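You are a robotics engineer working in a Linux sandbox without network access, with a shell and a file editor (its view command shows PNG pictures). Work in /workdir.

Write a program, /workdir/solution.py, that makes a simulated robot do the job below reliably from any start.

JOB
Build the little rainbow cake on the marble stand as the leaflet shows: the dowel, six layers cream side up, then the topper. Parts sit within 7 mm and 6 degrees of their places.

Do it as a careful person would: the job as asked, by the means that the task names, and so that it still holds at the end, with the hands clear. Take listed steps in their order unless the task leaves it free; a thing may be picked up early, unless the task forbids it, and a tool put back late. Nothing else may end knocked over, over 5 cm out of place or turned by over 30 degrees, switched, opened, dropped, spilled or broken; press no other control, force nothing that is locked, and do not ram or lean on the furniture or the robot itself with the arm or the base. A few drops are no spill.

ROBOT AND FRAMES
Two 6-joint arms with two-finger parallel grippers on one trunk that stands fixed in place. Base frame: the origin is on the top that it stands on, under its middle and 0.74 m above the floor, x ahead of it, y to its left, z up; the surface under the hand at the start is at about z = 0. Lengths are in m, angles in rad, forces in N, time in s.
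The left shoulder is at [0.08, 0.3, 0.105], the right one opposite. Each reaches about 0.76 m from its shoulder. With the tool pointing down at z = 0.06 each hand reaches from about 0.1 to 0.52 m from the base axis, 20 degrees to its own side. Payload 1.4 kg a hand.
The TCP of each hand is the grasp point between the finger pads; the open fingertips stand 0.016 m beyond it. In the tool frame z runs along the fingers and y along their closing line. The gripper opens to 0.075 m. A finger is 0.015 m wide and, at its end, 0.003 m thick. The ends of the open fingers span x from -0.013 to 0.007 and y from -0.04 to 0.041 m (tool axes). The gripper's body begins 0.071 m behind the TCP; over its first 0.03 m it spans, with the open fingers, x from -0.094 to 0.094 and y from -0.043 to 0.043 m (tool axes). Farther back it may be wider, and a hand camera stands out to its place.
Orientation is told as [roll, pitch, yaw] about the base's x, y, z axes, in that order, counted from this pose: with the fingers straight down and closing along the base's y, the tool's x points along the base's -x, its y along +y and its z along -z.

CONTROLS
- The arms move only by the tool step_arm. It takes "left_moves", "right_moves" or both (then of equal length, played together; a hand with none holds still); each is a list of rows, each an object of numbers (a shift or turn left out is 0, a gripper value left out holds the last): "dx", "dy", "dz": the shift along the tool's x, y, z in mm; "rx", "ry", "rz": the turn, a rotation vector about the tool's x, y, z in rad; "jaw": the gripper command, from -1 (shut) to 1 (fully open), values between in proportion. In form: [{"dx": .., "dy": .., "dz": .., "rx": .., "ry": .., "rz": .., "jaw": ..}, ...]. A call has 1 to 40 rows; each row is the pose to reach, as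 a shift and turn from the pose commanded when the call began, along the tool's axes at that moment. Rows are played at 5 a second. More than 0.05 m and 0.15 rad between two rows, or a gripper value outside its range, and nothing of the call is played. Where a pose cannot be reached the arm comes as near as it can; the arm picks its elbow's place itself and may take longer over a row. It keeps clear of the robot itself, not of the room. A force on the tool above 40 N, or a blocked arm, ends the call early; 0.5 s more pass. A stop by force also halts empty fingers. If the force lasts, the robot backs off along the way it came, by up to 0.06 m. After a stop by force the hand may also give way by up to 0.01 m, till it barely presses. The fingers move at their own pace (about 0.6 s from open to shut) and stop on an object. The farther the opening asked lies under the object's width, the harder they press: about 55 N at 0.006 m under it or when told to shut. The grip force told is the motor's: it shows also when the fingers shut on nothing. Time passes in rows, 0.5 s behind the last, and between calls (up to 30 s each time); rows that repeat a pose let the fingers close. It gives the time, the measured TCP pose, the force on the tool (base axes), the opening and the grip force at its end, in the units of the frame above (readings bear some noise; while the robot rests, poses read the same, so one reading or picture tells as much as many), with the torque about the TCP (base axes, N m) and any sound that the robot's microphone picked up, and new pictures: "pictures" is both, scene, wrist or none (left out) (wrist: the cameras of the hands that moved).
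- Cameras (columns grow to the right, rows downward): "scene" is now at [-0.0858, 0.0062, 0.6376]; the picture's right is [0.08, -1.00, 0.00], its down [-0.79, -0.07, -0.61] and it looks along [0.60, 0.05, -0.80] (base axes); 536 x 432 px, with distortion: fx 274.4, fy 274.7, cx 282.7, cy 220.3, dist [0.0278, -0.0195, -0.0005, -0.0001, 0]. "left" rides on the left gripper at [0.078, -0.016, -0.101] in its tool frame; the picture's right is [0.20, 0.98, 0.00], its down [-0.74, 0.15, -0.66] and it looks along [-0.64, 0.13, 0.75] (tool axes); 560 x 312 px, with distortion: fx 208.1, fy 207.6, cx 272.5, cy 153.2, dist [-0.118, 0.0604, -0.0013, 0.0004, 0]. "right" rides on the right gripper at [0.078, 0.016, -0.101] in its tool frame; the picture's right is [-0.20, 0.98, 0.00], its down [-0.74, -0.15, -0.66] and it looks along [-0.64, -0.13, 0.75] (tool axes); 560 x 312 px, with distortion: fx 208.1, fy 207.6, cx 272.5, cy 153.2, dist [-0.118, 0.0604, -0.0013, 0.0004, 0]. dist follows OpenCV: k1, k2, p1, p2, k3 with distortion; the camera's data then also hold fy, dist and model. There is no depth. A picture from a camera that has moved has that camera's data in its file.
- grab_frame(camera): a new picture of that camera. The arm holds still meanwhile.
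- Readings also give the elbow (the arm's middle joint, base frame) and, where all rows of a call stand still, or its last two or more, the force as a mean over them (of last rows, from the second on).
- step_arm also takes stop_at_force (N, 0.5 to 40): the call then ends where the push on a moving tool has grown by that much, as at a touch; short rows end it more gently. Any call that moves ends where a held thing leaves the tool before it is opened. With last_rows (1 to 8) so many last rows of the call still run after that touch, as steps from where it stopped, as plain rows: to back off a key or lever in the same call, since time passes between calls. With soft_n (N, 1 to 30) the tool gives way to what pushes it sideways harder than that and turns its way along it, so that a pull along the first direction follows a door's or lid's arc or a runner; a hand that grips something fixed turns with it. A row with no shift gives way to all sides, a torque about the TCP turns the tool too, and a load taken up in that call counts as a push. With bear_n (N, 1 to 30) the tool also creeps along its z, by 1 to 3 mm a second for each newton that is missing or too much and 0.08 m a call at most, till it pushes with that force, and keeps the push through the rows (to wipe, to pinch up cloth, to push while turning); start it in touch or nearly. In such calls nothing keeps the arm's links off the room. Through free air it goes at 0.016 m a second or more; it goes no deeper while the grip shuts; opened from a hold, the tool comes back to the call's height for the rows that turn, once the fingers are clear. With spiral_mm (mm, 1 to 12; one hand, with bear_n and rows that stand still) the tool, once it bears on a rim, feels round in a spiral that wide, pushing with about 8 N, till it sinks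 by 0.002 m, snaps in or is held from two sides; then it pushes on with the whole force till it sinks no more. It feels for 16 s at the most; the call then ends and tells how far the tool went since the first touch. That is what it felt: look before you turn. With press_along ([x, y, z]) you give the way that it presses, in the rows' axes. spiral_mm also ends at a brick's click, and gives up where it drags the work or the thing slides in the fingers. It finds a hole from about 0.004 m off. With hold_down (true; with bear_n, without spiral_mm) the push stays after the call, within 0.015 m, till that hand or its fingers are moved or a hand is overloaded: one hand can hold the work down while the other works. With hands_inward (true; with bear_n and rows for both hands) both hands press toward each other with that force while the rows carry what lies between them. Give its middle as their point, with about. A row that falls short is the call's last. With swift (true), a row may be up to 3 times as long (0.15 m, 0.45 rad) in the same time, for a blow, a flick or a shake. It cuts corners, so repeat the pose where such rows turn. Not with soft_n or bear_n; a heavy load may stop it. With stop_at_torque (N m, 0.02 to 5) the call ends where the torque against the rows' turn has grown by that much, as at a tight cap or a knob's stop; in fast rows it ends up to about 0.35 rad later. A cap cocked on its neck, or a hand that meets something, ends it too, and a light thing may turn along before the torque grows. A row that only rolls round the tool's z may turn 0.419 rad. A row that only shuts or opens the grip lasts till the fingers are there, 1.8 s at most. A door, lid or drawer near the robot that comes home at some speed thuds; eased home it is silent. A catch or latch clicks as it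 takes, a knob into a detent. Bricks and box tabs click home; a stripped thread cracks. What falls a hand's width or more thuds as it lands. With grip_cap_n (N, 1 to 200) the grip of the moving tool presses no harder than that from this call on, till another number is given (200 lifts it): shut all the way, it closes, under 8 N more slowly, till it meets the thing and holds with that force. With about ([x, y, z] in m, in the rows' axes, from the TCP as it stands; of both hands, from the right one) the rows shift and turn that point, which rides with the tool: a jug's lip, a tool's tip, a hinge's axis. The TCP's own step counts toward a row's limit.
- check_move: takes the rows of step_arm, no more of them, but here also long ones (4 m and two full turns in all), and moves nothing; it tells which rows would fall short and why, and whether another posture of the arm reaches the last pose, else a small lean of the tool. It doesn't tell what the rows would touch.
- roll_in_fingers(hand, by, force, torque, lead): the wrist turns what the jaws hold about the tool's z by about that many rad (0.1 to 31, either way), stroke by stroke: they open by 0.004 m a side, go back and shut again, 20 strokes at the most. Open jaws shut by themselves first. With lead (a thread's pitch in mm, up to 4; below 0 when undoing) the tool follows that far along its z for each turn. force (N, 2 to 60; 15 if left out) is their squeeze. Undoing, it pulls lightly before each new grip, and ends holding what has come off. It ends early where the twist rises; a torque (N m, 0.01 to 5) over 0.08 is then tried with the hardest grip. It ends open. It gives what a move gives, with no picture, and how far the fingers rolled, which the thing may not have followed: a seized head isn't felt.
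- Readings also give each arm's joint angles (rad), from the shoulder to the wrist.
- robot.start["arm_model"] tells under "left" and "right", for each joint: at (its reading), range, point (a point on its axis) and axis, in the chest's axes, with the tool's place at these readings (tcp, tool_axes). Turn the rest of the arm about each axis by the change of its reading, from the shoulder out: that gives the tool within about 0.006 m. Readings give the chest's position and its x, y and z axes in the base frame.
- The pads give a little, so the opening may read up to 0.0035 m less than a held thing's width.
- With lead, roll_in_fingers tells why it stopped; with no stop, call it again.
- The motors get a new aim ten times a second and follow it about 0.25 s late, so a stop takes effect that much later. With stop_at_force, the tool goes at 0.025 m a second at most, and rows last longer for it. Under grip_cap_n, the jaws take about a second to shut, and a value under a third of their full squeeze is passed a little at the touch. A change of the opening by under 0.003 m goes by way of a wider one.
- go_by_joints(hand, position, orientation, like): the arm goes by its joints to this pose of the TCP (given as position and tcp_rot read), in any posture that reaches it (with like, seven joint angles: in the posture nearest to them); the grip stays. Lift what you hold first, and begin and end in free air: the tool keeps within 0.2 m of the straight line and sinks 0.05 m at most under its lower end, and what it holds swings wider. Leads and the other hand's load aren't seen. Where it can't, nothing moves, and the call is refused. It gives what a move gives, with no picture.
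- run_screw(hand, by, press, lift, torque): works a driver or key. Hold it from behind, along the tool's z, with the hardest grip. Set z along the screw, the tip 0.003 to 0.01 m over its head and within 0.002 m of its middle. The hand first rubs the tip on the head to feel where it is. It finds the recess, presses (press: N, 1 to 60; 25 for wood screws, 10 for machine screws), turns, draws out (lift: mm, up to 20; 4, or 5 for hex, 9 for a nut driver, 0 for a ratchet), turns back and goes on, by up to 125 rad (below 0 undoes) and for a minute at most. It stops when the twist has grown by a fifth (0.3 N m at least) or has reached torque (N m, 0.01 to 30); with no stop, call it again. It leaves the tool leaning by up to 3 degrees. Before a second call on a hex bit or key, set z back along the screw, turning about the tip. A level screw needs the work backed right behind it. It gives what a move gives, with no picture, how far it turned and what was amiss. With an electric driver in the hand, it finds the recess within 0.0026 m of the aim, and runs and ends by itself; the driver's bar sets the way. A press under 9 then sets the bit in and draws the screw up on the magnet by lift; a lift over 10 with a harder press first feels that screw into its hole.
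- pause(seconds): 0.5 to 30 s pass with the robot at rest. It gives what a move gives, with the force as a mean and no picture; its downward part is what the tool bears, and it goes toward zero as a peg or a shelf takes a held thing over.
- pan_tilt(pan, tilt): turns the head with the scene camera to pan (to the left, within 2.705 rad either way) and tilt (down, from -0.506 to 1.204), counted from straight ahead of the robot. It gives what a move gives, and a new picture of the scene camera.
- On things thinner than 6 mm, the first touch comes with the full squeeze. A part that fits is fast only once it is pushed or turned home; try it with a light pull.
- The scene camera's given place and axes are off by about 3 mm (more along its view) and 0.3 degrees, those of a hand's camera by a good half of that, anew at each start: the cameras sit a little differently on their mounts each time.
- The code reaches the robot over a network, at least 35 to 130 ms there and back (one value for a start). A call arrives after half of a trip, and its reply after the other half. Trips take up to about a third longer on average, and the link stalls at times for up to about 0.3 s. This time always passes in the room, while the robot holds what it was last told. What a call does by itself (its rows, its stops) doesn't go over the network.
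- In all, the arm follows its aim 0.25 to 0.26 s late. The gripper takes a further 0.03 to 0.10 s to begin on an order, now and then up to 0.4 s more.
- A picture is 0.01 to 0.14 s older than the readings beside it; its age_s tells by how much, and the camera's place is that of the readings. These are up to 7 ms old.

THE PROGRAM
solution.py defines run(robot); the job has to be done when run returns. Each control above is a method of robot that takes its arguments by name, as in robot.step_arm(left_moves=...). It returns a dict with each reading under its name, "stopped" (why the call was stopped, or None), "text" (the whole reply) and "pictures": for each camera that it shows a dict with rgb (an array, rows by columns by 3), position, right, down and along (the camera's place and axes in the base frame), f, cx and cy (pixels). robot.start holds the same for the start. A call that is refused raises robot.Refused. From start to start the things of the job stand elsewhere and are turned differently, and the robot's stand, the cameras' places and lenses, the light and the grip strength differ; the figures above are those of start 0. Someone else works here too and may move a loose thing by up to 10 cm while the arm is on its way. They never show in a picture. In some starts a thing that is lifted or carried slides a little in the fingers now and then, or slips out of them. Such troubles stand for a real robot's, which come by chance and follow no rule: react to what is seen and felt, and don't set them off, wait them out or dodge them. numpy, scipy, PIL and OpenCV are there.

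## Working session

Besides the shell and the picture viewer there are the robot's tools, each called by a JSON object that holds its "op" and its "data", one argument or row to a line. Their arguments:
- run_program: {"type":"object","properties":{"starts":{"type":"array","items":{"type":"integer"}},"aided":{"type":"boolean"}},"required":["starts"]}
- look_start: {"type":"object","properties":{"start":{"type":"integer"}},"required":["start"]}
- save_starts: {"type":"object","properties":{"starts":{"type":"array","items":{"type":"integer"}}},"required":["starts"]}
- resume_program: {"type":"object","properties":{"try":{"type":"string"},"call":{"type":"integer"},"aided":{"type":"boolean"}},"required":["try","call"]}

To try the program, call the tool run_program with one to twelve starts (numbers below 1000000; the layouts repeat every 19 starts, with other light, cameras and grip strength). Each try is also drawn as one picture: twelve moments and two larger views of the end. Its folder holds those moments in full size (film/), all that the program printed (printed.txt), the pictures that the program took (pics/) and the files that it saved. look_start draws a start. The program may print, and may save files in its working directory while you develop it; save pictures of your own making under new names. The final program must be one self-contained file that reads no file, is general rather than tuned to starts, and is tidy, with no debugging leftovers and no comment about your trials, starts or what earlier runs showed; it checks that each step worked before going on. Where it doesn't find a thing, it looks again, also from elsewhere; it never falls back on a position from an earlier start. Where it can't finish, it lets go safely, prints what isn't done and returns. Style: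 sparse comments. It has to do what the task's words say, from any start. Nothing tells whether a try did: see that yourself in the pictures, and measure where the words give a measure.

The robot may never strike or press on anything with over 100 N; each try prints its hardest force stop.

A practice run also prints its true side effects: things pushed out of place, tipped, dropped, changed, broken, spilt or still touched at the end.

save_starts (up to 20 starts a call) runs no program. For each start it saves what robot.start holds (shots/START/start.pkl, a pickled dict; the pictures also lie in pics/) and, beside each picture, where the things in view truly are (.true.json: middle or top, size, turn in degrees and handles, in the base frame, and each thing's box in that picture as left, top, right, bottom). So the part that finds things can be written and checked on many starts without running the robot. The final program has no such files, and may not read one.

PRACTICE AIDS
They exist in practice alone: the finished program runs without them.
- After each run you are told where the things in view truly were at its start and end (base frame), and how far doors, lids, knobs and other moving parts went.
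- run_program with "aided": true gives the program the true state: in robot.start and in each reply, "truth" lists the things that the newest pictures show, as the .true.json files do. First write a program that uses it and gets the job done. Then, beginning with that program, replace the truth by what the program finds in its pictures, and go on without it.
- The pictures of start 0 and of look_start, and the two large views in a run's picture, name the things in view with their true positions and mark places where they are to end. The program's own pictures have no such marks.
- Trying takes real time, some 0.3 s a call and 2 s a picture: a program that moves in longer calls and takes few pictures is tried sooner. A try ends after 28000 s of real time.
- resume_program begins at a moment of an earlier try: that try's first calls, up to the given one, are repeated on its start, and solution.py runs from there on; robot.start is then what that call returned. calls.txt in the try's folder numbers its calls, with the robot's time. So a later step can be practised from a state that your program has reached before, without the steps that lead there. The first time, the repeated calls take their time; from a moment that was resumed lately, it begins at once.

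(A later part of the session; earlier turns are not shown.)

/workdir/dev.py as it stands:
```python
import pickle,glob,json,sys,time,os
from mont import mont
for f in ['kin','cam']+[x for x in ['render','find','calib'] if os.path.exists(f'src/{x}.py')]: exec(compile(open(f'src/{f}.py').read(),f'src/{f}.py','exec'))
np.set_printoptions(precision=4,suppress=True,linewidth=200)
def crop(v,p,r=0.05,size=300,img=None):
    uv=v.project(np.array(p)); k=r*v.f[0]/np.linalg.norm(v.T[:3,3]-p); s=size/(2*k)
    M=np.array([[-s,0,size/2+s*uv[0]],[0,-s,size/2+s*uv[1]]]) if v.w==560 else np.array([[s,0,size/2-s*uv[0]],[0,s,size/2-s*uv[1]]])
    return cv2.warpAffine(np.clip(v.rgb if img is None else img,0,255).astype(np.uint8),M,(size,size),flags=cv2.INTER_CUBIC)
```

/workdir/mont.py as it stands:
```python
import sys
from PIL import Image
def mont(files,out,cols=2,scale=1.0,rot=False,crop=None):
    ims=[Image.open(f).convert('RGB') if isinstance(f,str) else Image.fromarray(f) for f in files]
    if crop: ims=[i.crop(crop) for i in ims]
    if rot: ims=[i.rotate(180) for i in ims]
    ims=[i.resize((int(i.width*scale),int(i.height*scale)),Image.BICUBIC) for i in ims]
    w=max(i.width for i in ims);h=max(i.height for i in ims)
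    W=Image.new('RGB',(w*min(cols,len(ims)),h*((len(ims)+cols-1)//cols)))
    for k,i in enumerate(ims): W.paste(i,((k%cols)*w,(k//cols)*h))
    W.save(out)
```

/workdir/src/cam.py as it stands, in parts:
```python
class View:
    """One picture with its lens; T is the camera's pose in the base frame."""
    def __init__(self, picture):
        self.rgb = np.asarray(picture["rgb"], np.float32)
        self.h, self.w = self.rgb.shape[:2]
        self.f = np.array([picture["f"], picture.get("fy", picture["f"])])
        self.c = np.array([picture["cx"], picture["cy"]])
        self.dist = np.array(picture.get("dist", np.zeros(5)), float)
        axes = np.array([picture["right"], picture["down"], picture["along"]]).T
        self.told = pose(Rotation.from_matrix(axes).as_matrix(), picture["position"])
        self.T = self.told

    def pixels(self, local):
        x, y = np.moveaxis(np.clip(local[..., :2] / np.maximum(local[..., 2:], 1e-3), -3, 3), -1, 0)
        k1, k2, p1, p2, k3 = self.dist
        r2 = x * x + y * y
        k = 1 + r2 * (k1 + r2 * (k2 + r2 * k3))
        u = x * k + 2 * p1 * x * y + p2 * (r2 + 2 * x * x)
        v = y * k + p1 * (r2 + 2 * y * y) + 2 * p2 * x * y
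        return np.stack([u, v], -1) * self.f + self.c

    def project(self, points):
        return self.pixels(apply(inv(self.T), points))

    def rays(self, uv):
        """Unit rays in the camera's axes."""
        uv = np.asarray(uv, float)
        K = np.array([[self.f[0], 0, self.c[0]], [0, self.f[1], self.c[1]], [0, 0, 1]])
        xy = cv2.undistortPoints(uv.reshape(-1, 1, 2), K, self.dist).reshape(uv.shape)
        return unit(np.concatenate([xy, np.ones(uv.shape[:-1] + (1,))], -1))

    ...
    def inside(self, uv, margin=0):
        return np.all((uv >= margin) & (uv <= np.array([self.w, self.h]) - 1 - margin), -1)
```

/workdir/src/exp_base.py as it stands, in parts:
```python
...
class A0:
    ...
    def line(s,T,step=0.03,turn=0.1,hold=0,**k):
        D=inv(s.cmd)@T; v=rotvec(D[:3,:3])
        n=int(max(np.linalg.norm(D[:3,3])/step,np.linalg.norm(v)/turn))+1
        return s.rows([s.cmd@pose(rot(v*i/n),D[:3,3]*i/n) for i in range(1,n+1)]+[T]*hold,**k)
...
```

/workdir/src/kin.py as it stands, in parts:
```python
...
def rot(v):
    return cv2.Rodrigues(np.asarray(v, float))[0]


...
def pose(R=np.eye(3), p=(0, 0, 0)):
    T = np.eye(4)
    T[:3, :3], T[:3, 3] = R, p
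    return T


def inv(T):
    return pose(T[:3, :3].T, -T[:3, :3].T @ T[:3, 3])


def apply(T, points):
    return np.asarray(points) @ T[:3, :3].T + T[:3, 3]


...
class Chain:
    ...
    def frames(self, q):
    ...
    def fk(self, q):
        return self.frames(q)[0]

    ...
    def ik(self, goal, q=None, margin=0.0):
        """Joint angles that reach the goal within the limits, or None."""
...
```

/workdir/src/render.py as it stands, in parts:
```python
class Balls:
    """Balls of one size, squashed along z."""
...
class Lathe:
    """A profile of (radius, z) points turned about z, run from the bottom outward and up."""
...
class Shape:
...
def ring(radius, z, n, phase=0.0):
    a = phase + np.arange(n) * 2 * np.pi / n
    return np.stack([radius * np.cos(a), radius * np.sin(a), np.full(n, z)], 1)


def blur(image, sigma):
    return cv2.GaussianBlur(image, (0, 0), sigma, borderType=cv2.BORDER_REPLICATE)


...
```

View /workdir/v/a.png

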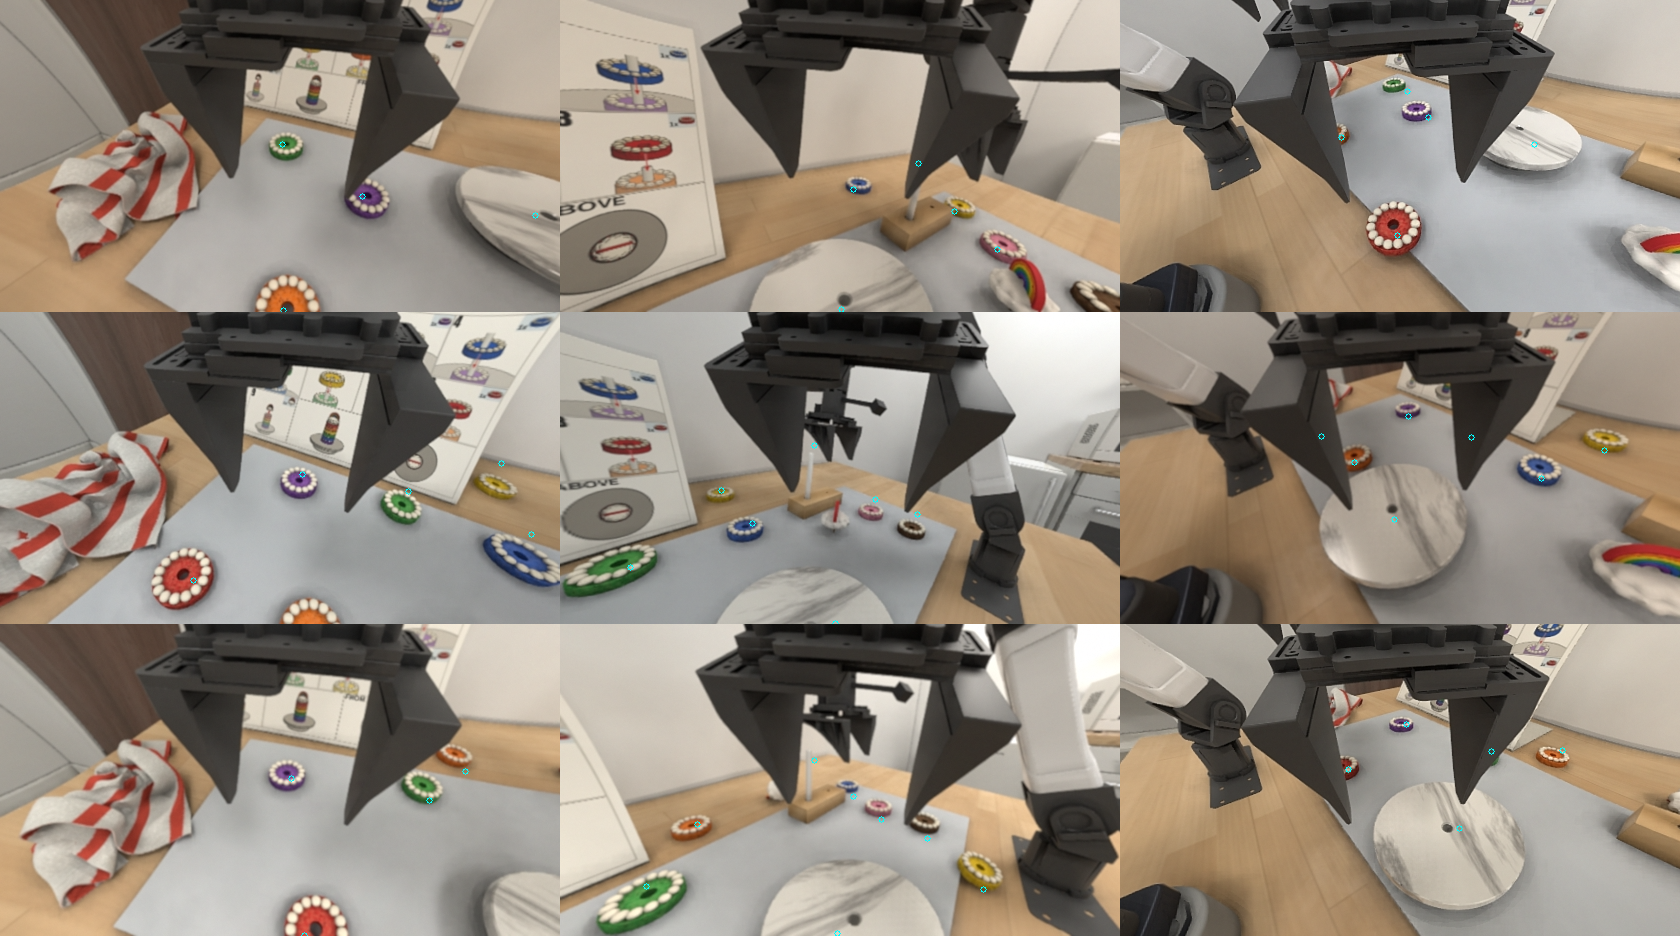

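```bash
cd /workdir; python3 - <<'EOF'
s=open('src/cam.py').read()
s=s.replace("""        self.T = self.told

""","""        self.T = self.told
        self.white = np.percentile(self.rgb.min(-1), 90)
        self.robot = self.dark_masses()

    def dark_masses(self):
        \"\"\"Mask of the robot's black parts.\"\"\"
        smooth = cv2.GaussianBlur(self.rgb, (0, 0), 0.8)
        high, low = smooth.max(-1), smooth.min(-1)
        dark = ((high < 0.5 * self.white) & (high - low < 0.2 * high + 4)).astype(np.uint8)
        _, labels, stats, _ = cv2.connectedComponentsWithStats(cv2.morphologyEx(dark, cv2.MORPH_OPEN, np.ones((3, 3))))
        large = stats[:, cv2.CC_STAT_AREA] > 700
        large[0] = False
        return cv2.dilate(large[labels].astype(np.uint8), np.ones((5, 5))) > 0

""")
open('src/cam.py','w').write(s)
EOF
cat > t2.py <<'EOF'
from dev import *
def mk(R=.028,H=.012,rh=.0057,rb=.0222,a=.0048,c=.0032,zb=.013,n=14,smooth=False):
    body=Lathe([(rh,0),(R,0),(R,H),(rh,H),(rh,0)],[0,0,0,2])
    if smooth: cream=Lathe([(rb+a*.9,H),(rb+a*.8,zb+c*.5),(rb,zb+c*.85),(rb-a*.8,zb+c*.5),(rb-a*.9,H)],[1]*4)
    else: cream=Balls(ring(rb,zb,n),a,c,1)
    return Shape([body,cream],[(R,0),(R,zb+c)])
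def sample(view,pts,img=None):
    uv=view.project(pts).astype(np.float32); u=uv if uv.ndim==3 else uv[None]
    o=cv2.remap(view.rgb if img is None else img,u[...,0],u[...,1],cv2.INTER_LINEAR)
    return o if uv.ndim==3 else o[0]
def spots(view,z=.021):
    cell=.0025
    X,Y=np.meshgrid(np.arange(.04,.72,cell),np.arange(-.55,.55,cell),indexing='ij')
    P=np.stack([X,Y,np.full_like(X,z)],-1)
    top=sample(view,P); low=top.min(-1)
    r=np.hypot(*np.mgrid[-11:12,-11:12])*cell
    tm=np.clip((r-.0155)/.005,0,1)-np.clip((r-.025)/.008,0,1)
    sc=np.nan_to_num(cv2.matchTemplate(low,tm.astype(np.float32),cv2.TM_CCOEFF_NORMED,mask=(r<.028).astype(np.float32)),posinf=0,neginf=0)
    sc=np.pad(sc,11)
    sat=blur((top.max(-1)-low)/(top.max(-1)+10),3)
    pk=(sc==ndimage.maximum_filter(sc,11))&(sc>.45)&(sat>.28)&(sc<=1)
    return [(P[i,j],sc[i,j]) for i,j in zip(*np.nonzero(pk))]
if __name__=='__main__':
  SM=mk(smooth=True);out=[]
  for s in (8,3,14):
    d=pickle.load(open(f'runs/007_start{s}/cal.pkl','rb'))
    L={n:np.array(t['centre']) for n,t in d['truth'].items() if 'sponge' in n}
    t0=time.time()
    for k,l in enumerate(d['log']):
        v=View(l['pic'])
        for p,sc in spots(v):
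            nm=min(L,key=lambda n:np.linalg.norm(v.project(L[n])-v.project(p)))
            dist=np.linalg.norm(p-v.T[:3,3])
            f=fit([v],SM,pose(np.eye(3),p-[0,0,.013]),(2,1) if dist<.3 else (1,),loose=(.03,.15))
            if f.H is None: continue
            x=sample(v,apply(f.T,ring(.0215,.015,128))).min(-1); F=np.fft.rfft(x-x.mean()); n=10+np.abs(F[10:20]).argmax()
            out.append(dict(s=s,k=k,nm=nm,px=np.linalg.norm(v.project(L[nm])-v.project(p)),sc=sc,T=f.T,match=f.match,n=n,F=F,dist=dist))
    print(s,time.time()-t0,len(out))
  pickle.dump(out,open('det0.pkl','wb'))
  for nm in L: print(nm,[int(o['n']) for o in out if o['nm']==nm and o['dist']<.25 and o['px']<30 and o['match']>.6])
  print('good',np.percentile([o['match'] for o in out if o['px']<30],[0,5,25,50,75]),'bad',np.sort([o['match'] for o in out if o['px']>=30]).round(2))
EOF
python3 t2.py
```

```text
8 23.499345064163208 541
3 24.931792974472046 1195
14 19.40758514404297 1764
purple sponge layer []
blue sponge layer []
green sponge layer [11]
yellow sponge layer []
orange sponge layer [15, 15]
red sponge layer [15, 15, 15]
pink sponge layer [15, 15, 18]
brown sponge layer [15, 15]
good [0.4081 0.5685 0.7118 0.7999 0.8983] bad [0.3  0.34 0.35 0.36 0.36 0.39 0.39 0.39 0.4  0.4  0.4  0.41 0.41 0.41 0.41 0.41 0.42 0.42 0.42 0.42 0.42 0.43 0.43 0.43 0.43 0.43 0.43 0.43 0.43 0.43 0.44 0.44 0.44 0.44 0.44 0.45 0.45 0.45 0.45
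 0.45 0.45 0.45 0.46 0.46 0.46 0.46 0.46 0.47 0.47 0.47 0.47 0.47 0.47 0.47 0.47 0.47 0.47 0.47 0.48 0.48 0.48 0.48 0.48 0.48 0.48 0.48 0.48 0.48 0.49 0.49 0.49 0.49 0.49 0.49 0.49 0.49 0.49 0.49
 0.49 0.5  0.5  0.5  0.5  0.5  0.5  0.5  0.5  0.51 0.51 0.51 0.51 0.51 0.51 0.51 0.51 0.52 0.52 0.52 0.52 0.52 0.52 0.52 0.53 0.53 0.53 0.53 0.53 0.53 0.53 0.53 0.53 0.53 0.53 0.54 0.54 0.54 0.54
 0.54 0.54 0.54 0.54 0.54 0.54 0.55 0.55 0.55 0.55 0.55 0.55 0.55 0.55 0.55 0.55 0.55 0.55 0.56 0.56 0.56 0.56 0.56 0.56 0.56 0.56 0.56 0.56 0.56 0.56 0.56 0.56 0.56 0.56 0.57 0.57 0.57 0.57 0.57
 0.57 0.57 0.57 0.57 0.57 0.57 0.57 0.57 0.58 0.58 0.58 0.58 0.58 0.58 0.58 0.58 0.58 0.58 0.58 0.58 0.58 0.58 0.58 0.58 0.58 0.58 0.58 0.58 0.58 0.58 0.58 0.58 0.58 0.59 0.59 0.59 0.59 0.59 0.59
 0.59 0.59 0.59 0.59 0.59 0.59 0.59 0.59 0.59 0.59 0.59 0.6  0.6  0.6  0.6  0.6  0.6  0.6  0.6  0.6  0.6  0.6  0.6  0.6  0.6  0.6  0.6  0.6  0.6  0.6  0.6  0.6  0.6  0.6  0.6  0.6  0.6  0.6  0.61
 0.61 0.61 0.61 0.61 0.61 0.61 0.61 0.61 0.61 0.61 0.61 0.61 0.61 0.61 0.61 0.61 0.61 0.61 0.61 0.61 0.61 0.61 0.61 0.61 0.61 0.61 0.61 0.62 0.62 0.62 0.62 0.62 0.62 0.62 0.62 0.62 0.62 0.62 0.62
 0.62 0.62 0.62 0.62 0.62 0.62 0.62 0.62 0.62 0.62 0.63 0.63 0.63 0.63 0.63 0.63 0.63 0.63 0.63 0.63 0.63 0.63 0.63 0.63 0.63 0.63 0.63 0.63 0.63 0.64 0.64 0.64 0.64 0.64 0.64 0.64 0.64 0.64 0.64
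 0.64 0.64 0.64 0.64 0.64 0.64 0.64 0.64 0.64 0.64 0.64 0.64 0.64 0.64 0.64 0.65 0.65 0.65 0.65 0.65 0.65 0.65 0.65 0.65 0.65 0.65 0.65 0.65 0.65 0.65 0.65 0.65 0.65 0.65 0.65 0.65 0.65 0.65 0.65
 0.65 0.65 0.66 0.66 0.66 0.66 0.66 0.66 0.66 0.66 0.66 0.66 0.66 0.66 0.66 0.66 0.66 0.66 0.66 0.66 0.66 0.67 0.67 0.67 0.67 0.67 0.67 0.67 0.67 0.67 0.67 0.67 0.67 0.67 0.67 0.67 0.67 0.67 0.67
 0.67 0.67 0.67 0.67 0.67 0.67 0.67 0.67 0.68 0.68 0.68 0.68 0.68 0.68 0.68 0.68 0.68 0.68 0.68 0.68 0.68 0.68 0.68 0.68 0.68 0.68 0.68 0.68 0.68 0.69 0.69 0.69 0.69 0.69 0.69 0.69 0.69 0.69 0.69
 0.69 0.69 0.69 0.69 0.69 0.69 0.69 0.69 0.69 0.69 0.69 0.69 0.69 0.69 0.69 0.69 0.69 0.69 0.69 0.69 0.69 0.69 0.69 0.7  0.7  0.7  0.7  0.7  0.7  0.7  0.7  0.7  0.7  0.7  0.7  0.7  0.7  0.7  0.7
 0.7  0.7  0.7  0.71 0.71 0.71 0.71 0.71 0.71 0.71 0.71 0.71 0.71 0.71 0.71 0.71 0.71 0.71 0.71 0.71 0.71 0.71 0.71 0.71 0.71 0.71 0.71 0.72 0.72 0.72 0.72 0.72 0.72 0.72 0.72 0.72 0.72 0.72 0.72
 0.72 0.72 0.72 0.72 0.72 0.72 0.72 0.72 0.72 0.72 0.72 0.72 0.72 0.72 0.72 0.72 0.72 0.72 0.73 0.73 0.73 0.73 0.73 0.73 0.73 0.73 0.73 0.73 0.73 0.73 0.73 0.73 0.73 0.73 0.73 0.73 0.73 0.73 0.73
 0.73 0.73 0.74 0.74 0.74 0.74 0.74 0.74 0.74 0.74 0.74 0.74 0.74 0.74 0.74 0.74 0.74 0.74 0.74 0.74 0.74 0.74 0.74 0.74 0.74 0.74 0.74 0.74 0.74 0.74 0.74 0.74 0.74 0.74 0.75 0.75 0.75 0.75 0.75
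 0.75 0.75 0.75 0.75 0.75 0.75 0.75 0.75 0.75 0.75 0.75 0.75 0.75 0.75 0.75 0.75 0.76 0.76 0.76 0.76 0.76 0.76 0.76 0.76 0.76 0.76 0.76 0.76 0.76 0.76 0.76 0.76 0.76 0.76 0.76 0.76 0.76 0.76 0.76
 0.76 0.76 0.76 0.76 0.76 0.76 0.76 0.76 0.77 0.77 0.77 0.77 0.77 0.77 0.77 0.77 0.77 0.77 0.77 0.77 0.77 0.77 0.77 0.77 0.77 0.77 0.77 0.77 0.77 0.77 0.77 0.77 0.78 0.78 0.78 0.78 0.78 0.78 0.78
 0.78 0.78 0.78 0.78 0.78 0.78 0.78 0.78 0.78 0.78 0.78 0.78 0.78 0.78 0.78 0.79 0.79 0.79 0.79 0.79 0.79 0.79 0.79 0.79 0.79 0.79 0.79 0.79 0.79 0.79 0.79 0.79 0.79 0.79 0.79 0.79 0.79 0.79 0.79
 0.79 0.79 0.79 0.79 0.79 0.8  0.8  0.8  0.8  0.8  0.8  0.8  0.8  0.8  0.8  0.8  0.8  0.8  0.8  0.8  0.8  0.8  0.8  0.8  0.8  0.8  0.8  0.8  0.8  0.8  0.8  0.8  0.8  0.81 0.81 0.81 0.81 0.81 0.81
 0.81 0.81 0.81 0.81 0.81 0.81 0.81 0.81 0.81 0.81 0.81 0.81 0.81 0.81 0.81 0.81 0.82 0.82 0.82 0.82 0.82 0.82 0.82 0.82 0.82 0.82 0.82 0.82 0.82 0.82 0.82 0.82 0.82 0.83 0.83 0.83 0.83 0.83 0.83
 0.83 0.83 0.83 0.83 0.83 0.83 0.83 0.83 0.83 0.83 0.83 0.83 0.83 0.83 0.83 0.83 0.83 0.83 0.83 0.83 0.83 0.83 0.83 0.83 0.84 0.84 0.84 0.84 0.84 0.84 0.84 0.84 0.84 0.84 0.84 0.84 0.84 0.84 0.84
 0.84 0.84 0.84 0.84 0.84 0.84 0.84 0.84 0.84 0.85 0.85 0.85 0.85 0.85 0.85 0.85 0.85 0.85 0.85 0.85 0.85 0.85 0.85 0.85 0.85 0.85 0.85 0.86 0.86 0.86 0.86 0.86 0.86 0.86 0.86 0.86 0.86 0.86 0.86
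 0.86 0.86 0.86 0.86 0.86 0.86 0.86 0.86 0.86 0.86 0.86 0.86 0.86 0.86 0.87 0.87 0.87 0.87 0.87 0.87 0.87 0.87 0.87 0.87 0.87 0.87 0.87 0.87 0.87 0.87 0.87 0.87 0.88 0.88 0.88 0.88 0.88 0.88 0.88
 0.88 0.88 0.88 0.88 0.88 0.88 0.88 0.88 0.88 0.88 0.88 0.88 0.88 0.88 0.88 0.89 0.89 0.89 0.89 0.89 0.89 0.89 0.89 0.89 0.89 0.89 0.89 0.89 0.9  0.9  0.9  0.9  0.9  0.9  0.9  0.9  0.9  0.9  0.9
 0.9  0.9  0.9  0.9  0.9  0.9  0.9  0.9  0.9  0.9  0.91 0.91 0.91 0.91 0.91 0.91 0.91 0.91 0.91 0.91 0.91 0.91 0.92 0.92 0.92 0.92 0.92 0.92 0.92 0.92 0.92 0.92 0.92 0.93 0.93 0.93 0.93 0.93 0.93
 0.93 0.93 0.93 0.93 0.94 0.94 0.94 0.95 0.95 0.95 0.96 0.97 0.97 0.97]
```

```bash
cd /workdir; python3 - <<'EOF'
s=open('t2.py').read()
a=s.index("    top=sample(view,P)"); b=s.index("if __name__")
s=s[:a]+'''    top=blur(sample(view,P),.8); low=top.min(-1); high=top.max(-1)
    sat=(high-low)/(high+10); pale=np.log(low+20)
    def around(im,r): return np.stack([np.roll(im,(-int(round(x)),-int(round(y))),(0,1)) for x,y,_ in ring(r/cell,0,12)])
    step=np.minimum(around(pale,.0215)-around(pale,.011),2*(around(sat,.011)-around(sat,.0215)))
    sc=blur(np.sort(step,0)[2:6].mean(0),1)
    pk=(sc==ndimage.maximum_filter(sc,15))&(sc>.12)
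    return [(P[i,j],sc[i,j]) for i,j in zip(*np.nonzero(pk))]
'''+s[b:]
s=s.replace("'bad',np.sort([o['match'] for o in out if o['px']>=30]).round(2))","np.percentile([o['sc'] for o in out if o['px']<30],[0,5,25,50,75]),'bad',sum(o['px']>=30 for o in out),np.array([(o['sc'],o['match'],o['px']) for o in out if o['px']>=30])[:12].round(2).tolist())").replace("n=14,","n=15,")
open('t2.py','w').write(s)
EOF
python3 t2.py | cut -c1-600
```

```text
8 13.334054946899414 218
3 13.901330947875977 492
14 12.211565256118774 729
purple sponge layer []
blue sponge layer []
green sponge layer [10]
yellow sponge layer []
orange sponge layer [15, 15]
red sponge layer [15, 15, 15, 15]
pink sponge layer [15, 15, 14]
brown sponge layer [15, 15]
good [0.4144 0.6058 0.7335 0.8338 0.9163] [0.1204 0.1301 0.1916 0.2905 0.4593] bad 225 [[0.21, 0.4, 235.59], [0.2, 0.41, 182.58], [0.32, 0.58, 71.51], [0.33, 0.63, 101.16], [0.33, 0.64, 183.41], [0.22, 0.46, 152.75], [0.5, 0.56, 177.02], [0.38, 0.54, 140.94], [0.16, 0.49, 165.73], [0.31, 0.62, 66.42], [0.33, 0.58, 69.57], [0.13, 0.88, 32.98]]
```

```bash
cd /workdir; cat > t3.py <<'EOF'
from t2 import *
D={s:pickle.load(open(f'runs/007_start{s}/cal.pkl','rb')) for s in (8,3,14)}
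out=[o for o in pickle.load(open('det0.pkl','rb')) if o['dist']<.3 and o['px']<30 and o['n']==15 and o['match']>.7]
print(len(out))
out=sorted(out,key=lambda o:o['dist'])[:14]
for o in out:
    o['v']=View(D[o['s']]['log'][o['k']]['pic']); o['T']=o['T']@pose(rot([0,0,-np.angle(o['F'][15])/15]))
P=dict(R=.028,H=.012,rh=.0057,rb=.0222,a=.0048,c=.0032,zb=.013)
def ev(P,keep=False):
    sh=mk(**P);m=[]
    for o in out:
        f=fit([o['v']],sh,o['T'],(1,),rounds=10 if keep else 3); m.append(f.match)
        if keep:o['T']=f.T;o['f']=f
    return np.mean(np.log(1-np.array(m)))
b=ev(P,True)
for st in (.0005,.0005,.0003,.0002,.0001):
    for k in list(P)[1:]:
        for sg in (1,-1):
            Q=dict(P);Q[k]+=sg*st
            if k=='H':Q['zb']+=sg*st
            e=ev(Q)
            if e<b: P=Q;b=ev(P,True);break
    print(b,{k:round(v*1000,2) for k,v in P.items()},flush=True)
ims=[]
for o in out[:8]:
    p=o['f'].patches[0]
    for im in (p.rgb,np.where(p.use[...,None],p.drawn,p.rgb*.5)): ims.append(cv2.resize(np.clip(im,0,255).astype(np.uint8),(180,180),interpolation=cv2.INTER_CUBIC))
print([round(o['f'].match,3) for o in out])
mont(ims,'v/a.png',8,1,True)
EOF
time python3 t3.py | cut -c1-600
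```

```text
24
-2.9300323 {'R': 28.0, 'H': 12.0, 'rh': 5.2, 'rb': 22.7, 'a': 5.3, 'c': 3.7, 'zb': 13.0}
-2.9456165 {'R': 28.0, 'H': 12.5, 'rh': 5.2, 'rb': 22.7, 'a': 5.3, 'c': 4.2, 'zb': 13.5}
-2.9755414 {'R': 28.0, 'H': 12.2, 'rh': 5.5, 'rb': 22.7, 'a': 5.6, 'c': 4.5, 'zb': 12.9}
-2.9824462 {'R': 28.0, 'H': 12.2, 'rh': 5.3, 'rb': 22.5, 'a': 5.6, 'c': 4.5, 'zb': 12.9}
-2.9824462 {'R': 28.0, 'H': 12.2, 'rh': 5.3, 'rb': 22.5, 'a': 5.6, 'c': 4.5, 'zb': 12.9}
[np.float32(0.96), np.float32(0.923), np.float32(0.928), np.float32(0.957), np.float32(0.954), np.float32(0.923), np.float32(0.933), np.float32(0.944), np.float32(0.944), np.float32(0.949), np.float32(0.974), np.float32(0.956), np.float32(0.972), np.float32(0.935)]
real	0m22.522s
user	0m41.165s
sys	0m1.263s
```

View /workdir/v/a.png

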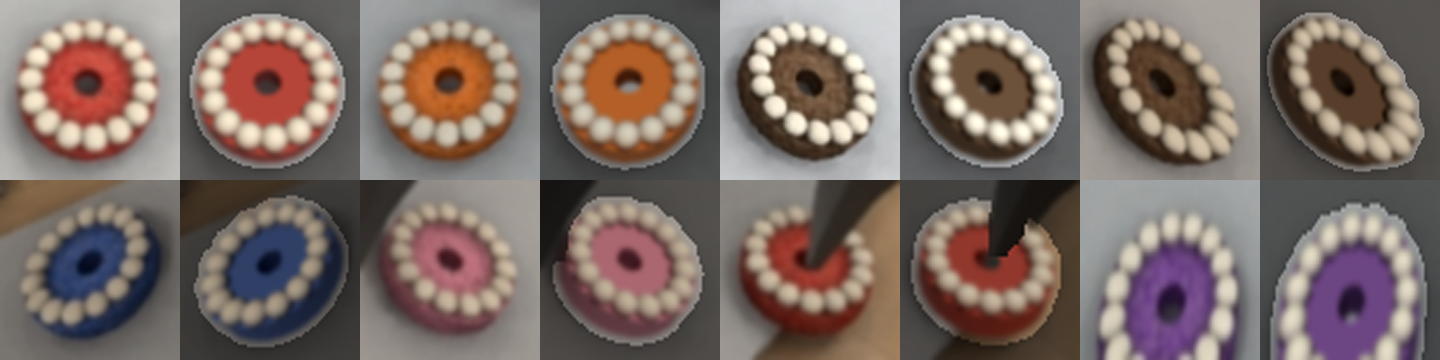

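```bash
cd /workdir; cat > t4.py <<'EOF'
from dev import *
ims=[]
for h in ('left','right'):
    A=[]
    for s in (8,):
        d=pickle.load(open(f'runs/007_start{s}/cal.pkl','rb'))
        A+=[l['pic']['rgb'] for l in d['log'] if l['side']==h]
        M=[inv(l['T'])@View(l['pic']).T for l in d['log'] if l['side']==h]
        print(h,np.mean(M,0)[:3].round(5).tolist())
    im=(np.sqrt(np.percentile(A,70,axis=0)/255)*255).astype(np.uint8)[90:290,90:470]
    im=cv2.resize(im,None,fx=3,fy=3,interpolation=cv2.INTER_CUBIC)
    for x in range(100,470,20):
        cv2.line(im,((x-90)*3+1,0),((x-90)*3+1,600),(0,255,255),1) if x%100==0 else None; cv2.putText(im,str(x),((x-90)*3-10,10),0,.35,(0,0,255))
        for y in range(100,290,20): cv2.circle(im,((x-90)*3+1,(y-90)*3+1),1,(0,0,255))
    for y in range(100,290,20): cv2.putText(im,str(y),(0,(y-90)*3+4),0,.35,(0,0,255))
    ims.append(im)
mont(ims,'v/a.png',1)
EOF
python3 t4.py
```

```text
left [[0.20265, -0.7387, -0.64285, 0.07759], [0.97925, 0.15227, 0.13373, -0.0158], [-0.0009, -0.65661, 0.75423, -0.10053]]
right [[-0.20287, -0.7381, -0.64346, 0.07753], [0.9792, -0.15329, -0.1329, 0.01693], [-0.00054, -0.65704, 0.75385, -0.10061]]
```

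View /workdir/v/a.png

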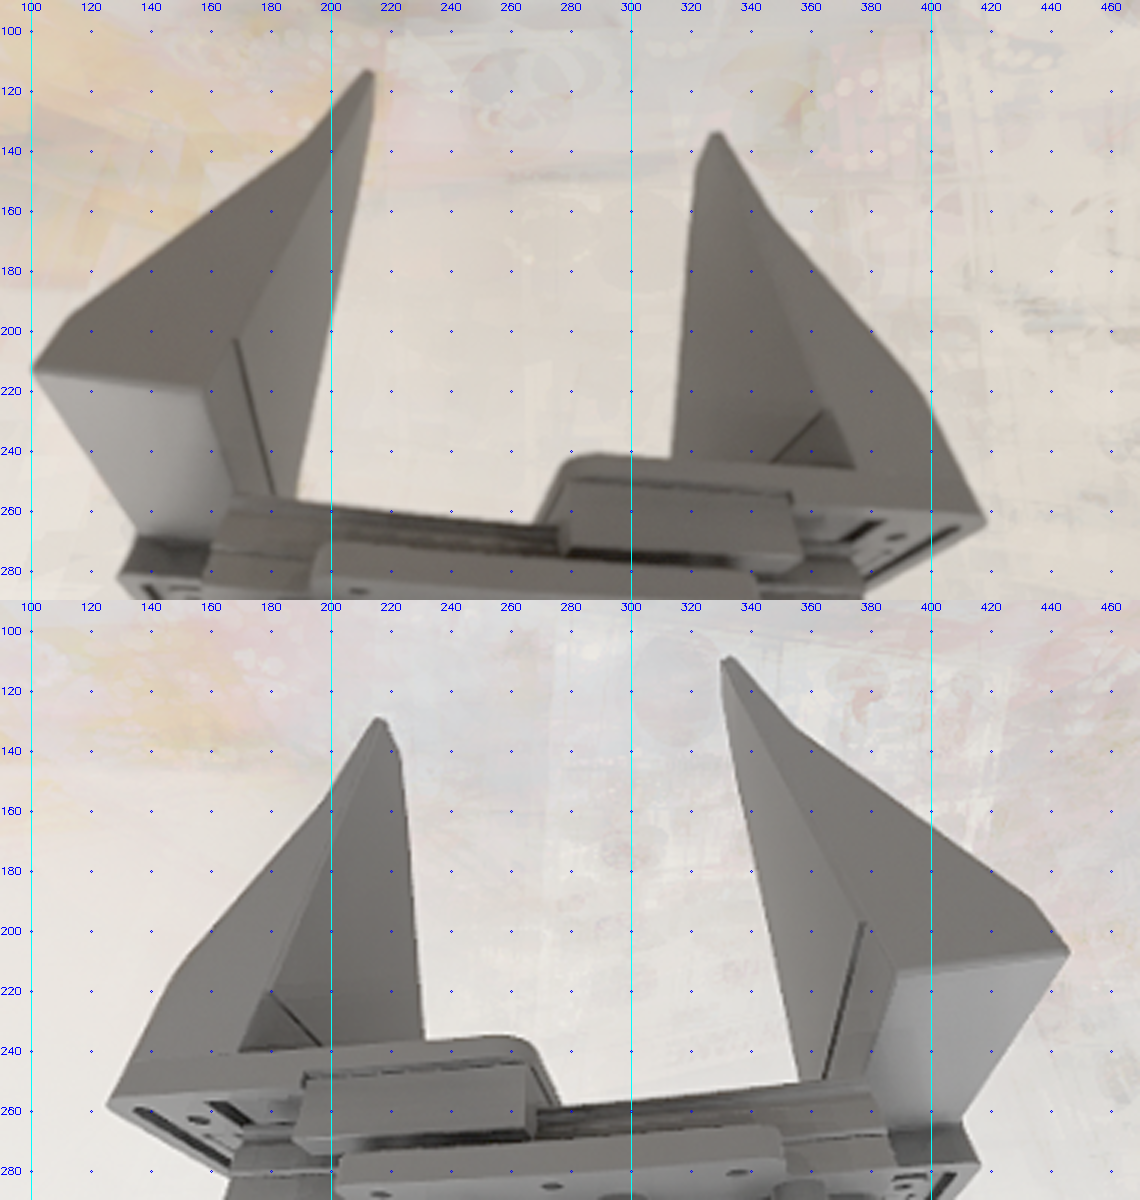

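```bash
cd /workdir; cat > t5.py <<'EOF'
from dev import *
d=pickle.load(open(f'runs/007_start8/cal.pkl','rb'))
l=d['log'][0]; v=View(l['pic']); M=inv(l['T'])@v.T
def bp(uv,ax,val):
    r=v.rays(np.array(uv,float))@M[:3,:3].T; return M[:3,3]+r*(val-M[ax,3])/r[ax]
# average of the left and mirrored right pictures over all starts
A=[]
for s in range(20):
    p=pickle.load(open(f'shots/{s}/start.pkl','rb'))['pictures']
    for h in('left','right'):
        g=p[h]['rgb'].max(-1).astype(np.float32)
        if h=='right': g=cv2.warpAffine(g,np.array([[-1,0,545.],[0,1,0]]),(560,312))
        A.append(g)
A=np.mean(A,0)
for y in (112,116,120,130,140,150,160,180,200,212,230,250):
    g=np.gradient(A[y]); pk=[(x,int(np.sign(g[x]))) for x in range(90,440) if abs(g[x])>4 and abs(g[x])>=np.abs(g[x-4:x+5]).max()]
    print(y,pk)
for nm,y,pts in (('A',-.0375,[(214,111),(168,200),(157,216),(215,120),(188,253)]),('B',.0375,[(327,131),(364,223),(375,243),(322,142),(313,240)])):
    for p in pts: print(nm,p,bp(p,1,y)*1000)
z=bp((157,216),1,-.0375)[2]
print(bp((100,210),2,z)*1000, bp((112,193),2,z+.008)*1000,bp((190,136),2,-.008)*1000,bp((211,111),2,.016)*1000,bp((135,266),2,z-.003)*1000)
z=bp((375,243),1,.0375)[2]
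print(bp((418,261),2,z-.007)*1000, bp((396,216),2,z+.015)*1000,bp((346,157),2,-.008)*1000,bp((331,131),2,.016)*1000,bp((280,239),2,z)*1000)
EOF
python3 t5.py
cat > t6.py <<'EOF'
from t2 import *
D={s:pickle.load(open(f'runs/007_start{s}/cal.pkl','rb')) for s in (8,3,14)}
SH=mk(H=.0125,rb=.0225,a=.0051,c=.0035,zb=.0128)
res=[];V={}
for o in pickle.load(open('det0.pkl','rb')):
    if o['px']>40 or o['match']<.72: continue
    v=V.setdefault((o['s'],o['k']),None) or View(D[o['s']]['log'][o['k']]['pic']);V[o['s'],o['k']]=v
    f=fit([v],SH,o['T']@pose(rot([0,0,-np.angle(o['F'][15])/15])),(1,),rounds=10)
    uv=v.project(apply(f.T,ring(.028,.012,24)))
    if f.match<.86 or not v.inside(uv,1).all() or v.robot[uv[:,1].astype(int),uv[:,0].astype(int)].any(): continue
    c=apply(inv(v.T)@f.T,[0,0,.0125])
    res.append(dict(s=o['s'],k=o['k'],nm=o['nm'],uv=v.pixels(c),rng=np.linalg.norm(c),match=f.match,col=f.colours,ax=v.T[:3,:3].T@f.axis))
print(len(res)); pickle.dump(res,open('det1.pkl','wb'))
for nm in sorted({r['nm'] for r in res}):
    C=np.array([r['col'][0]/r['col'][1] for r in res if r['nm']==nm]); c=np.log(C); c-=c.mean(1,keepdims=True)
    print(nm,len(C),np.median(C,0),np.median(c,0),np.median(np.abs(c-np.median(c,0)),0))
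EOF
python3 t6.py
```

```text
112 [(210, -1), (216, 1)]
116 [(208, -1), (216, 1)]
120 [(204, -1), (215, 1)]
130 [(196, -1), (214, 1), (334, 1)]
140 [(185, -1), (213, 1), (325, -1), (339, 1)]
150 [(172, -1), (211, 1), (323, -1), (345, 1)]
160 [(159, -1), (209, 1), (322, -1), (352, 1)]
180 [(130, -1), (205, 1), (320, -1), (369, 1)]
200 [(108, -1), (200, 1), (319, -1), (382, 1), (387, 1)]
212 [(102, -1), (198, 1), (317, -1), (392, 1), (397, 1)]
230 [(113, -1), (123, -1), (194, 1), (316, -1), (402, 1), (408, 1)]
250 [(127, -1), (190, 1), (276, -1), (412, 1), (418, 1)]
A (214, 111) [ 10.664  -37.5      7.3302]
A (168, 200) [ 19.1081 -37.5    -62.4604]
A (157, 216) [ 21.9641 -37.5    -69.9746]
A (215, 120) [  1.7029 -37.5     11.4265]
A (188, 253) [-37.7119 -37.5    -56.023 ]
B (327, 131) [ 4.3763 37.5    17.2313]
B (364, 223) [  8.551   37.5    -55.7822]
B (375, 243) [ 10.8662  37.5    -65.7052]
B (322, 142) [-5.51   37.5    17.2442]
B (313, 240) [-47.9019  37.5    -36.1638]
[ 21.2333 -53.0011 -69.9746] [ 17.8891 -55.3047 -61.9746] [  1.5113 -47.4416  -8.    ] [  4.9414 -41.1295  16.    ] [-11.4007 -50.1283 -72.9746]
[ 13.437   50.6528 -72.7052] [  8.7338  55.7225 -50.7052] [ 4.3232 44.5788 -8.    ] [ 5.719 39.656 16.   ] [  8.3045   0.8807 -65.7052]
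225
blue sponge layer 39 [0.3014 0.4123 0.7197] [-0.3954 -0.083   0.4769] [0.0223 0.0026 0.0244]
brown sponge layer 14 [0.3327 0.2677 0.2155] [ 0.2376 -0.0034 -0.236 ] [0.0097 0.0013 0.0115]
green sponge layer 53 [0.3032 0.5592 0.3252] [-0.2159  0.385  -0.1631] [0.0131 0.0144 0.0075]
orange sponge layer 23 [0.7971 0.475  0.2311] [ 0.5825  0.0481 -0.639 ] [0.0293 0.016  0.0411]
pink sponge layer 18 [0.8262 0.5896 0.6963] [ 0.1371 -0.1573  0.02  ] [0.0064 0.0146 0.0074]
purple sponge layer 36 [0.4566 0.3124 0.6145] [ 0.0278 -0.3567  0.3311] [0.0075 0.0141 0.0141]
red sponge layer 11 [0.6875 0.2805 0.2559] [ 0.6316 -0.2748 -0.3555] [0.0283 0.0112 0.0159]
yellow sponge layer 31 [0.8562 0.7631 0.3151] [ 0.3519  0.2451 -0.597 ] [0.0587 0.0536 0.1192]
```

```bash
cd /workdir; cat > t7.py <<'EOF'
from dev import *
res=pickle.load(open('det1.pkl','rb'))
for s in (8,3,14):
    d=pickle.load(open(f'runs/007_start{s}/cal.pkl','rb'))
    L={n:np.array(t['centre'])+[0,0,.0043] for n,t in d['truth'].items() if 'sponge' in n}
    for side in('left','right'):
        ch=Chain(d['start']['arm_model'][side],pose(np.eye(3),[0,0,.105]))
        print(s,side)
        for k,l in enumerate(d['log']):
            R=[r for r in res if r['s']==s and r['k']==k]
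            if l['side']!=side or len(R)<4: continue
            v=View(l['pic']); M=inv(l['T'])@v.T; q=ch.ik(l['T'],l['q'])
            def f(x):
                C=inv(ch.fk(q+x)@M); e=[]
                for r in R:
                    c=apply(C,L[r['nm']]); e+=[*((v.pixels(c)-r['uv'])/.4),(np.linalg.norm(c)-r['rng'])/(.03*r['rng']**2)]
                return np.array(e)
            o=least_squares(f,np.zeros(6),loss='soft_l1'); sd=np.sqrt(np.diag(np.linalg.inv(o.jac.T@o.jac)))
            print('  ',k,l['tag'],len(R),'q',q.round(1),'dq',(o.x*1000).round().astype(int),'sd',(sd*1000).round().astype(int),'dp',((ch.fk(q+o.x)-l['T'])[:3,3]*1000).round(1),'rms %.2f'%np.sqrt(np.mean(o.fun**2)))
EOF
python3 t7.py
```

```text
8 left
   8 cal 6 q [ 0.8 -0.6  2.1  1.1  1.6  0. ] dq [-11  -3  11   1   8   9] sd [13 10  9  6 12 11] dp [ 1.   3.7 -3.4] rms 3.10
8 right
   14 cal 4 q [ 0.6 -0.1  1.9  1.3  1.5 -0.6] dq [-39   9  -5  17 -21  59] sd [10  8 12 11  4 14] dp [-2.4 -5.  -0.5] rms 0.33
3 left
   8 cal 4 q [ 0.8 -0.6  2.1  1.1  1.6 -0. ] dq [ 129 -164  114  -73  103  135] sd [32 10 13 10 28 25] dp [-17.9  -1.9  -1.7] rms 1.97
   9 back 5 q [ 1.1 -0.1  1.8  0.9  1.6 -0. ] dq [ 62 -51  52 -60  48 105] sd [ 8  9 14 10 10  9] dp [-16.2  -6.8   3.9] rms 0.39
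   10 back 4 q [ 1.2 -0.1  1.8  0.9  1.6  0. ] dq [ 52 -56  64 -72  34  94] sd [ 9 13 22 18 10 10] dp [-14.7  -6.2   2.7] rms 0.41
   11 back 5 q [ 1.1 -0.1  1.8  0.9  1.6 -0. ] dq [ 60 -52  53 -61  46 103] sd [ 9  9 14 10 10  9] dp [-15.8  -6.6   3.9] rms 0.73
3 right
   13 cal 4 q [ 0.4 -0.1  1.7  1.1  1.6  0. ] dq [-18  -7  19  12 -31  -1] sd [ 5 13 20 16  6  5] dp [-6.1 -3.2 -4.6] rms 0.43
   15 cal 4 q [ 0.7 -0.1  1.9  1.3  1.6  0.6] dq [-16   9  -2  15 -28  -7] sd [6 7 9 7 4 7] dp [-2.8 -1.2 -0.5] rms 0.38
   16 cal 4 q [ 0.8  0.   1.6  1.3  1.4 -0.5] dq [-16  -8  21   6 -15   6] sd [ 7 13 22 18  6  8] dp [-2.9 -5.8 -3.5] rms 0.42
   18 cal 4 q [1.1 0.  1.8 0.8 1.8 0.4] dq [-22  -4  17  15 -38 -18] sd [ 5 11 18 16  6  5] dp [-1.8 -8.3 -5.7] rms 0.52
   20 cal 4 q [ 0.8 -0.6  2.1  1.1  1.6  0. ] dq [-14 -15  30  -5 -27  -8] sd [22 23 27 17 18 20] dp [-3.7 -1.9 -6.9] rms 0.58
   21 back 4 q [ 1.1 -0.2  1.8  0.9  1.6 -0. ] dq [-26   8  -3  35 -37 -11] sd [14  9 13 10 16 15] dp [-1.  -7.2 -4.3] rms 0.65
   22 back 4 q [ 1.1 -0.1  1.8  0.9  1.6  0. ] dq [-32   4   3  26 -45 -18] sd [13  9 13 10 15 15] dp [ 0.5 -7.1 -4.2] rms 0.48
   23 back 4 q [ 1.1 -0.1  1.8  0.9  1.6 -0. ] dq [-22   6   1  31 -33  -7] sd [13  9 13 10 15 14] dp [-1.5 -7.  -4.7] rms 0.29
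14 left
   4 cal 6 q [0.8 0.  1.6 1.3 1.7 0.5] dq [ -77  114 -167  126  -88 -130] sd [ 8 13 21 15  6  9] dp [14.5  4.9  9.7] rms 25.10
   5 cal 5 q [1.1 0.  1.8 1.1 1.6 0. ] dq [ -95   76 -137  142 -100 -153] sd [ 61  86 163 141  66  60] dp [14.8  7.6 15. ] rms 6.27
   8 cal 5 q [ 0.8 -0.6  2.1  1.1  1.6  0. ] dq [ -40   41  -11   18  -39 -122] sd [21 10 12  8 17 19] dp [ 5.9  4.4 -5.5] rms 0.61
   9 back 5 q [ 1.1  0.1  1.5  0.9  1.6 -0. ] dq [-12  38 -29  45 -13 -96] sd [ 7  6 10  8  8  8] dp [ 5.1  5.  -8.2] rms 0.73
   10 back 5 q [1.1 0.2 1.5 0.9 1.6 0. ] dq [ -19   35  -26   41  -19 -101] sd [ 7  6 11  8  9  8] dp [ 7.   5.8 -7.6] rms 0.69
   11 back 6 q [ 1.1  0.1  1.5  0.9  1.6 -0. ] dq [ -15   31  -19   37  -17 -101] sd [ 7  8 13 10  8  8] dp [ 5.4  5.8 -8.4] rms 5.68
14 right
```

```bash
cd /workdir; cat > t8.py <<'EOF'
from dev import *
res=pickle.load(open('det1.pkl','rb'))
HUE=dict(blue=[-.395,-.083,.477],brown=[.238,0,-.236],green=[-.216,.385,-.163],orange=[.58,.05,-.64],pink=[.137,-.157,.02],purple=[.028,-.357,.331],red=[.63,-.275,-.355],yellow=[.37,.26,-.63])
def cls(r):
    c=np.log(r['col'][0]/r['col'][1]); c-=c.mean(); n=min(HUE,key=lambda n:np.linalg.norm(c-HUE[n])); return n,np.linalg.norm(c-HUE[n])
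res=[r for r in res if cls(r)[0] in r['nm'] and cls(r)[1]<.25]
print(len(res))
def grav(ch,q):
    T,P,A=ch.frames(q)
    ms=[(1,1.2,(P[1]+P[2])/2),(2,1.0,(P[2]+P[3])/2),(3,.45,(P[3]+P[4])/2),(4,.4,P[5]),(5,.8,apply(T,[-.035,0,-.09]))]
    return np.array([sum(m*np.cross(c-P[j],[0,0,-9.81])@A[j] for k,m,c in ms if k>=j) for j in range(6)])
for s in (8,3,14):
    d=pickle.load(open(f'runs/007_start{s}/cal.pkl','rb'))
    L={n:np.array(t['centre'])+[0,0,.0043] for n,t in d['truth'].items() if 'sponge' in n}; N=list(L); L0=np.array([L[n] for n in N])
    CH={side:Chain(d['start']['arm_model'][side],pose(np.eye(3),[0,0,.105])) for side in('left','right')}
    F=[]
    for k,l in enumerate(d['log']):
        R=[r for r in res if r['s']==s and r['k']==k]
        if not R: continue
        ch=CH[l['side']]; v=View(l['pic']); q=ch.ik(l['T'],l['q'],-.1); qc=ch.ik(l['cmd'],l['q'],-.5)
        F.append(dict(k=k,i=l['side']=='right',ch=ch,v=v,q=q,M=inv(l['T'])@v.T,g=grav(ch,q),lag=np.tanh((qc-q)/.005),idx=[N.index(r['nm']) for r in R],uv=np.array([r['uv'] for r in R]),rng=np.array([r['rng'] for r in R])))
    for name,sg,sb,sq in (('const',1e-6,1e-6,1e-6),('grav',.01,1e-6,1e-6),('grav+back',.01,.01,1e-6),('grav+back+gain',.01,.01,.03)):
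        sd=np.r_[np.tile(np.r_[[.05]*6,[.002]*3,[.003]*3,[sg]*6,[sb]*6,[sq]*6],2),[.0005]*24,.02]
        def f(y,show=False):
            x=y*sd; P=L0+x[60:84].reshape(8,3); e=[]
            for fr in F:
                a=x[30*fr['i']:][:30]
                C=inv(fr['ch'].fk(fr['q']+a[:6]+a[12:18]*fr['g']+a[18:24]*fr['lag']+a[24:30]*(fr['q']-[.7,0,1.7,1.1,1.57,0]))@pose(rot(a[9:12]),a[6:9])@fr['M'])
                c=apply(C,P[fr['idx']]); e.append(np.c_[(fr['v'].pixels(c)-fr['uv'])/.3,(np.linalg.norm(c,axis=1)-fr['rng']*(1+x[84]))/(.02*fr['rng']**2)])
            e=np.vstack(e)
            return e if show else np.r_[e.ravel(),y]
        o=least_squares(f,np.zeros(85),loss='soft_l1',f_scale=2,max_nfev=25); e=f(o.x,True); x=o.x*sd
        print(s,name,len(e),'rms px',(np.median(np.abs(e),0)*1.48*[.3,.3,1]).round(2),'cost %.0f'%o.cost,'scale %.4f'%x[84])
        if name in('grav+back',):
            for i in (0,1): print('    ',*[(x[30*i:][j:j+6]*1000).round(1) for j in (0,6,12,18)])
        if name=='grav+back+gain': print('    ',*[(x[30*i:][24:30]*1000).round(0) for i in (0,1)])
EOF
python3 t8.py
```

```text
206
8 const 59 rms px [0.8  1.19 0.98] cost 565 scale -0.0029
8 grav 59 rms px [0.73 0.86 0.97] cost 490 scale -0.0010
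8 grav+back 59 rms px [0.64 0.58 0.77] cost 274 scale -0.0025
     [ -2.9  25.5 -21.9  27.    2.6  19.7] [ 1.3  4.2 -2.1  0.8  6.7 -0.4] [ 0.  -0.   0.2 -5.1 -4.3 -0. ] [-2.9  3.4  1.2 -6.9 -3.  -6.9]
     [-14.5  29.8 -74.5  28.2 -14.8  72.9] [ -0.3  -3.8  -3.1 -12.1   3.5   0.5] [-0.  -1.2 10.5 -8.2  2.5  0.1] [-3.7  0.3 -0.7 -4.7 -1.8 -7. ]
8 grav+back+gain 59 rms px [0.42 0.37 0.87] cost 216 scale -0.0034
     [-10.  -5. -11. -16. -42. -12.] [ -0.   6.  10.   3. -18. -20.]
3 const 87 rms px [0.96 0.97 1.71] cost 964 scale -0.0130
3 grav 87 rms px [0.83 0.83 1.7 ] cost 863 scale -0.0121
3 grav+back 87 rms px [0.45 0.42 1.64] cost 433 scale -0.0114
     [ 16.1 -41.4  48.8 -73.7 -20.9  62.9] [ -2.6   3.8  -5.2 -11.3  -1.   -0.5] [-0.   1.6  0.9 -2.2 26.4  0.2] [-6.1  1.2 -2.5 -6.6 -5.2 -6.3]
     [-30.7  29.1  16.9  -1.3 -31.8  -4.5] [-0.1  2.8 -7.3 -5.9  7.8 -0.2] [ 0.  -0.6 -1.5  3.2  5.4  0.3] [-4.1 -0.5 -2.5 -6.  -4.7 -5.5]
3 grav+back+gain 87 rms px [0.38 0.29 1.19] cost 268 scale -0.0046
     [ 19.  26.  25.  -3. -14.  -8.] [ -4. 103.   4. -19. -37.  -5.]
14 const 60 rms px [0.59 0.46 0.75] cost 299 scale 0.0046
14 grav 60 rms px [0.54 0.45 0.79] cost 267 scale 0.0045
14 grav+back 60 rms px [0.28 0.26 0.79] cost 163 scale 0.0067
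     [-18.6  38.9 -93.4  49.3 -21.1 -95.1] [-0.6  0.1 -2.   3.8  5.2  0.2] [ -0.   -1.   11.9 -12.6 -18.4   0.2] [-4.3 -0.2  0.8 -0.4 -3.4 -3.1]
     [  4.9  18.8 -91.5  29.5  36.1  -1.6] [ 1.4  1.3 -3.5 -3.9 -1.6 -0.1] [ -0.   -0.7  12.8 -12.2  -3.2   0.1] [-4.7  1.   0.6 -1.3 -3.2 -3.2]
14 grav+back+gain 60 rms px [0.18 0.23 0.68] cost 90 scale 0.0001
     [-17. -32.  -7. -31.  -7. -10.] [ -7. -23.  -5. -19. -13. -12.]
```

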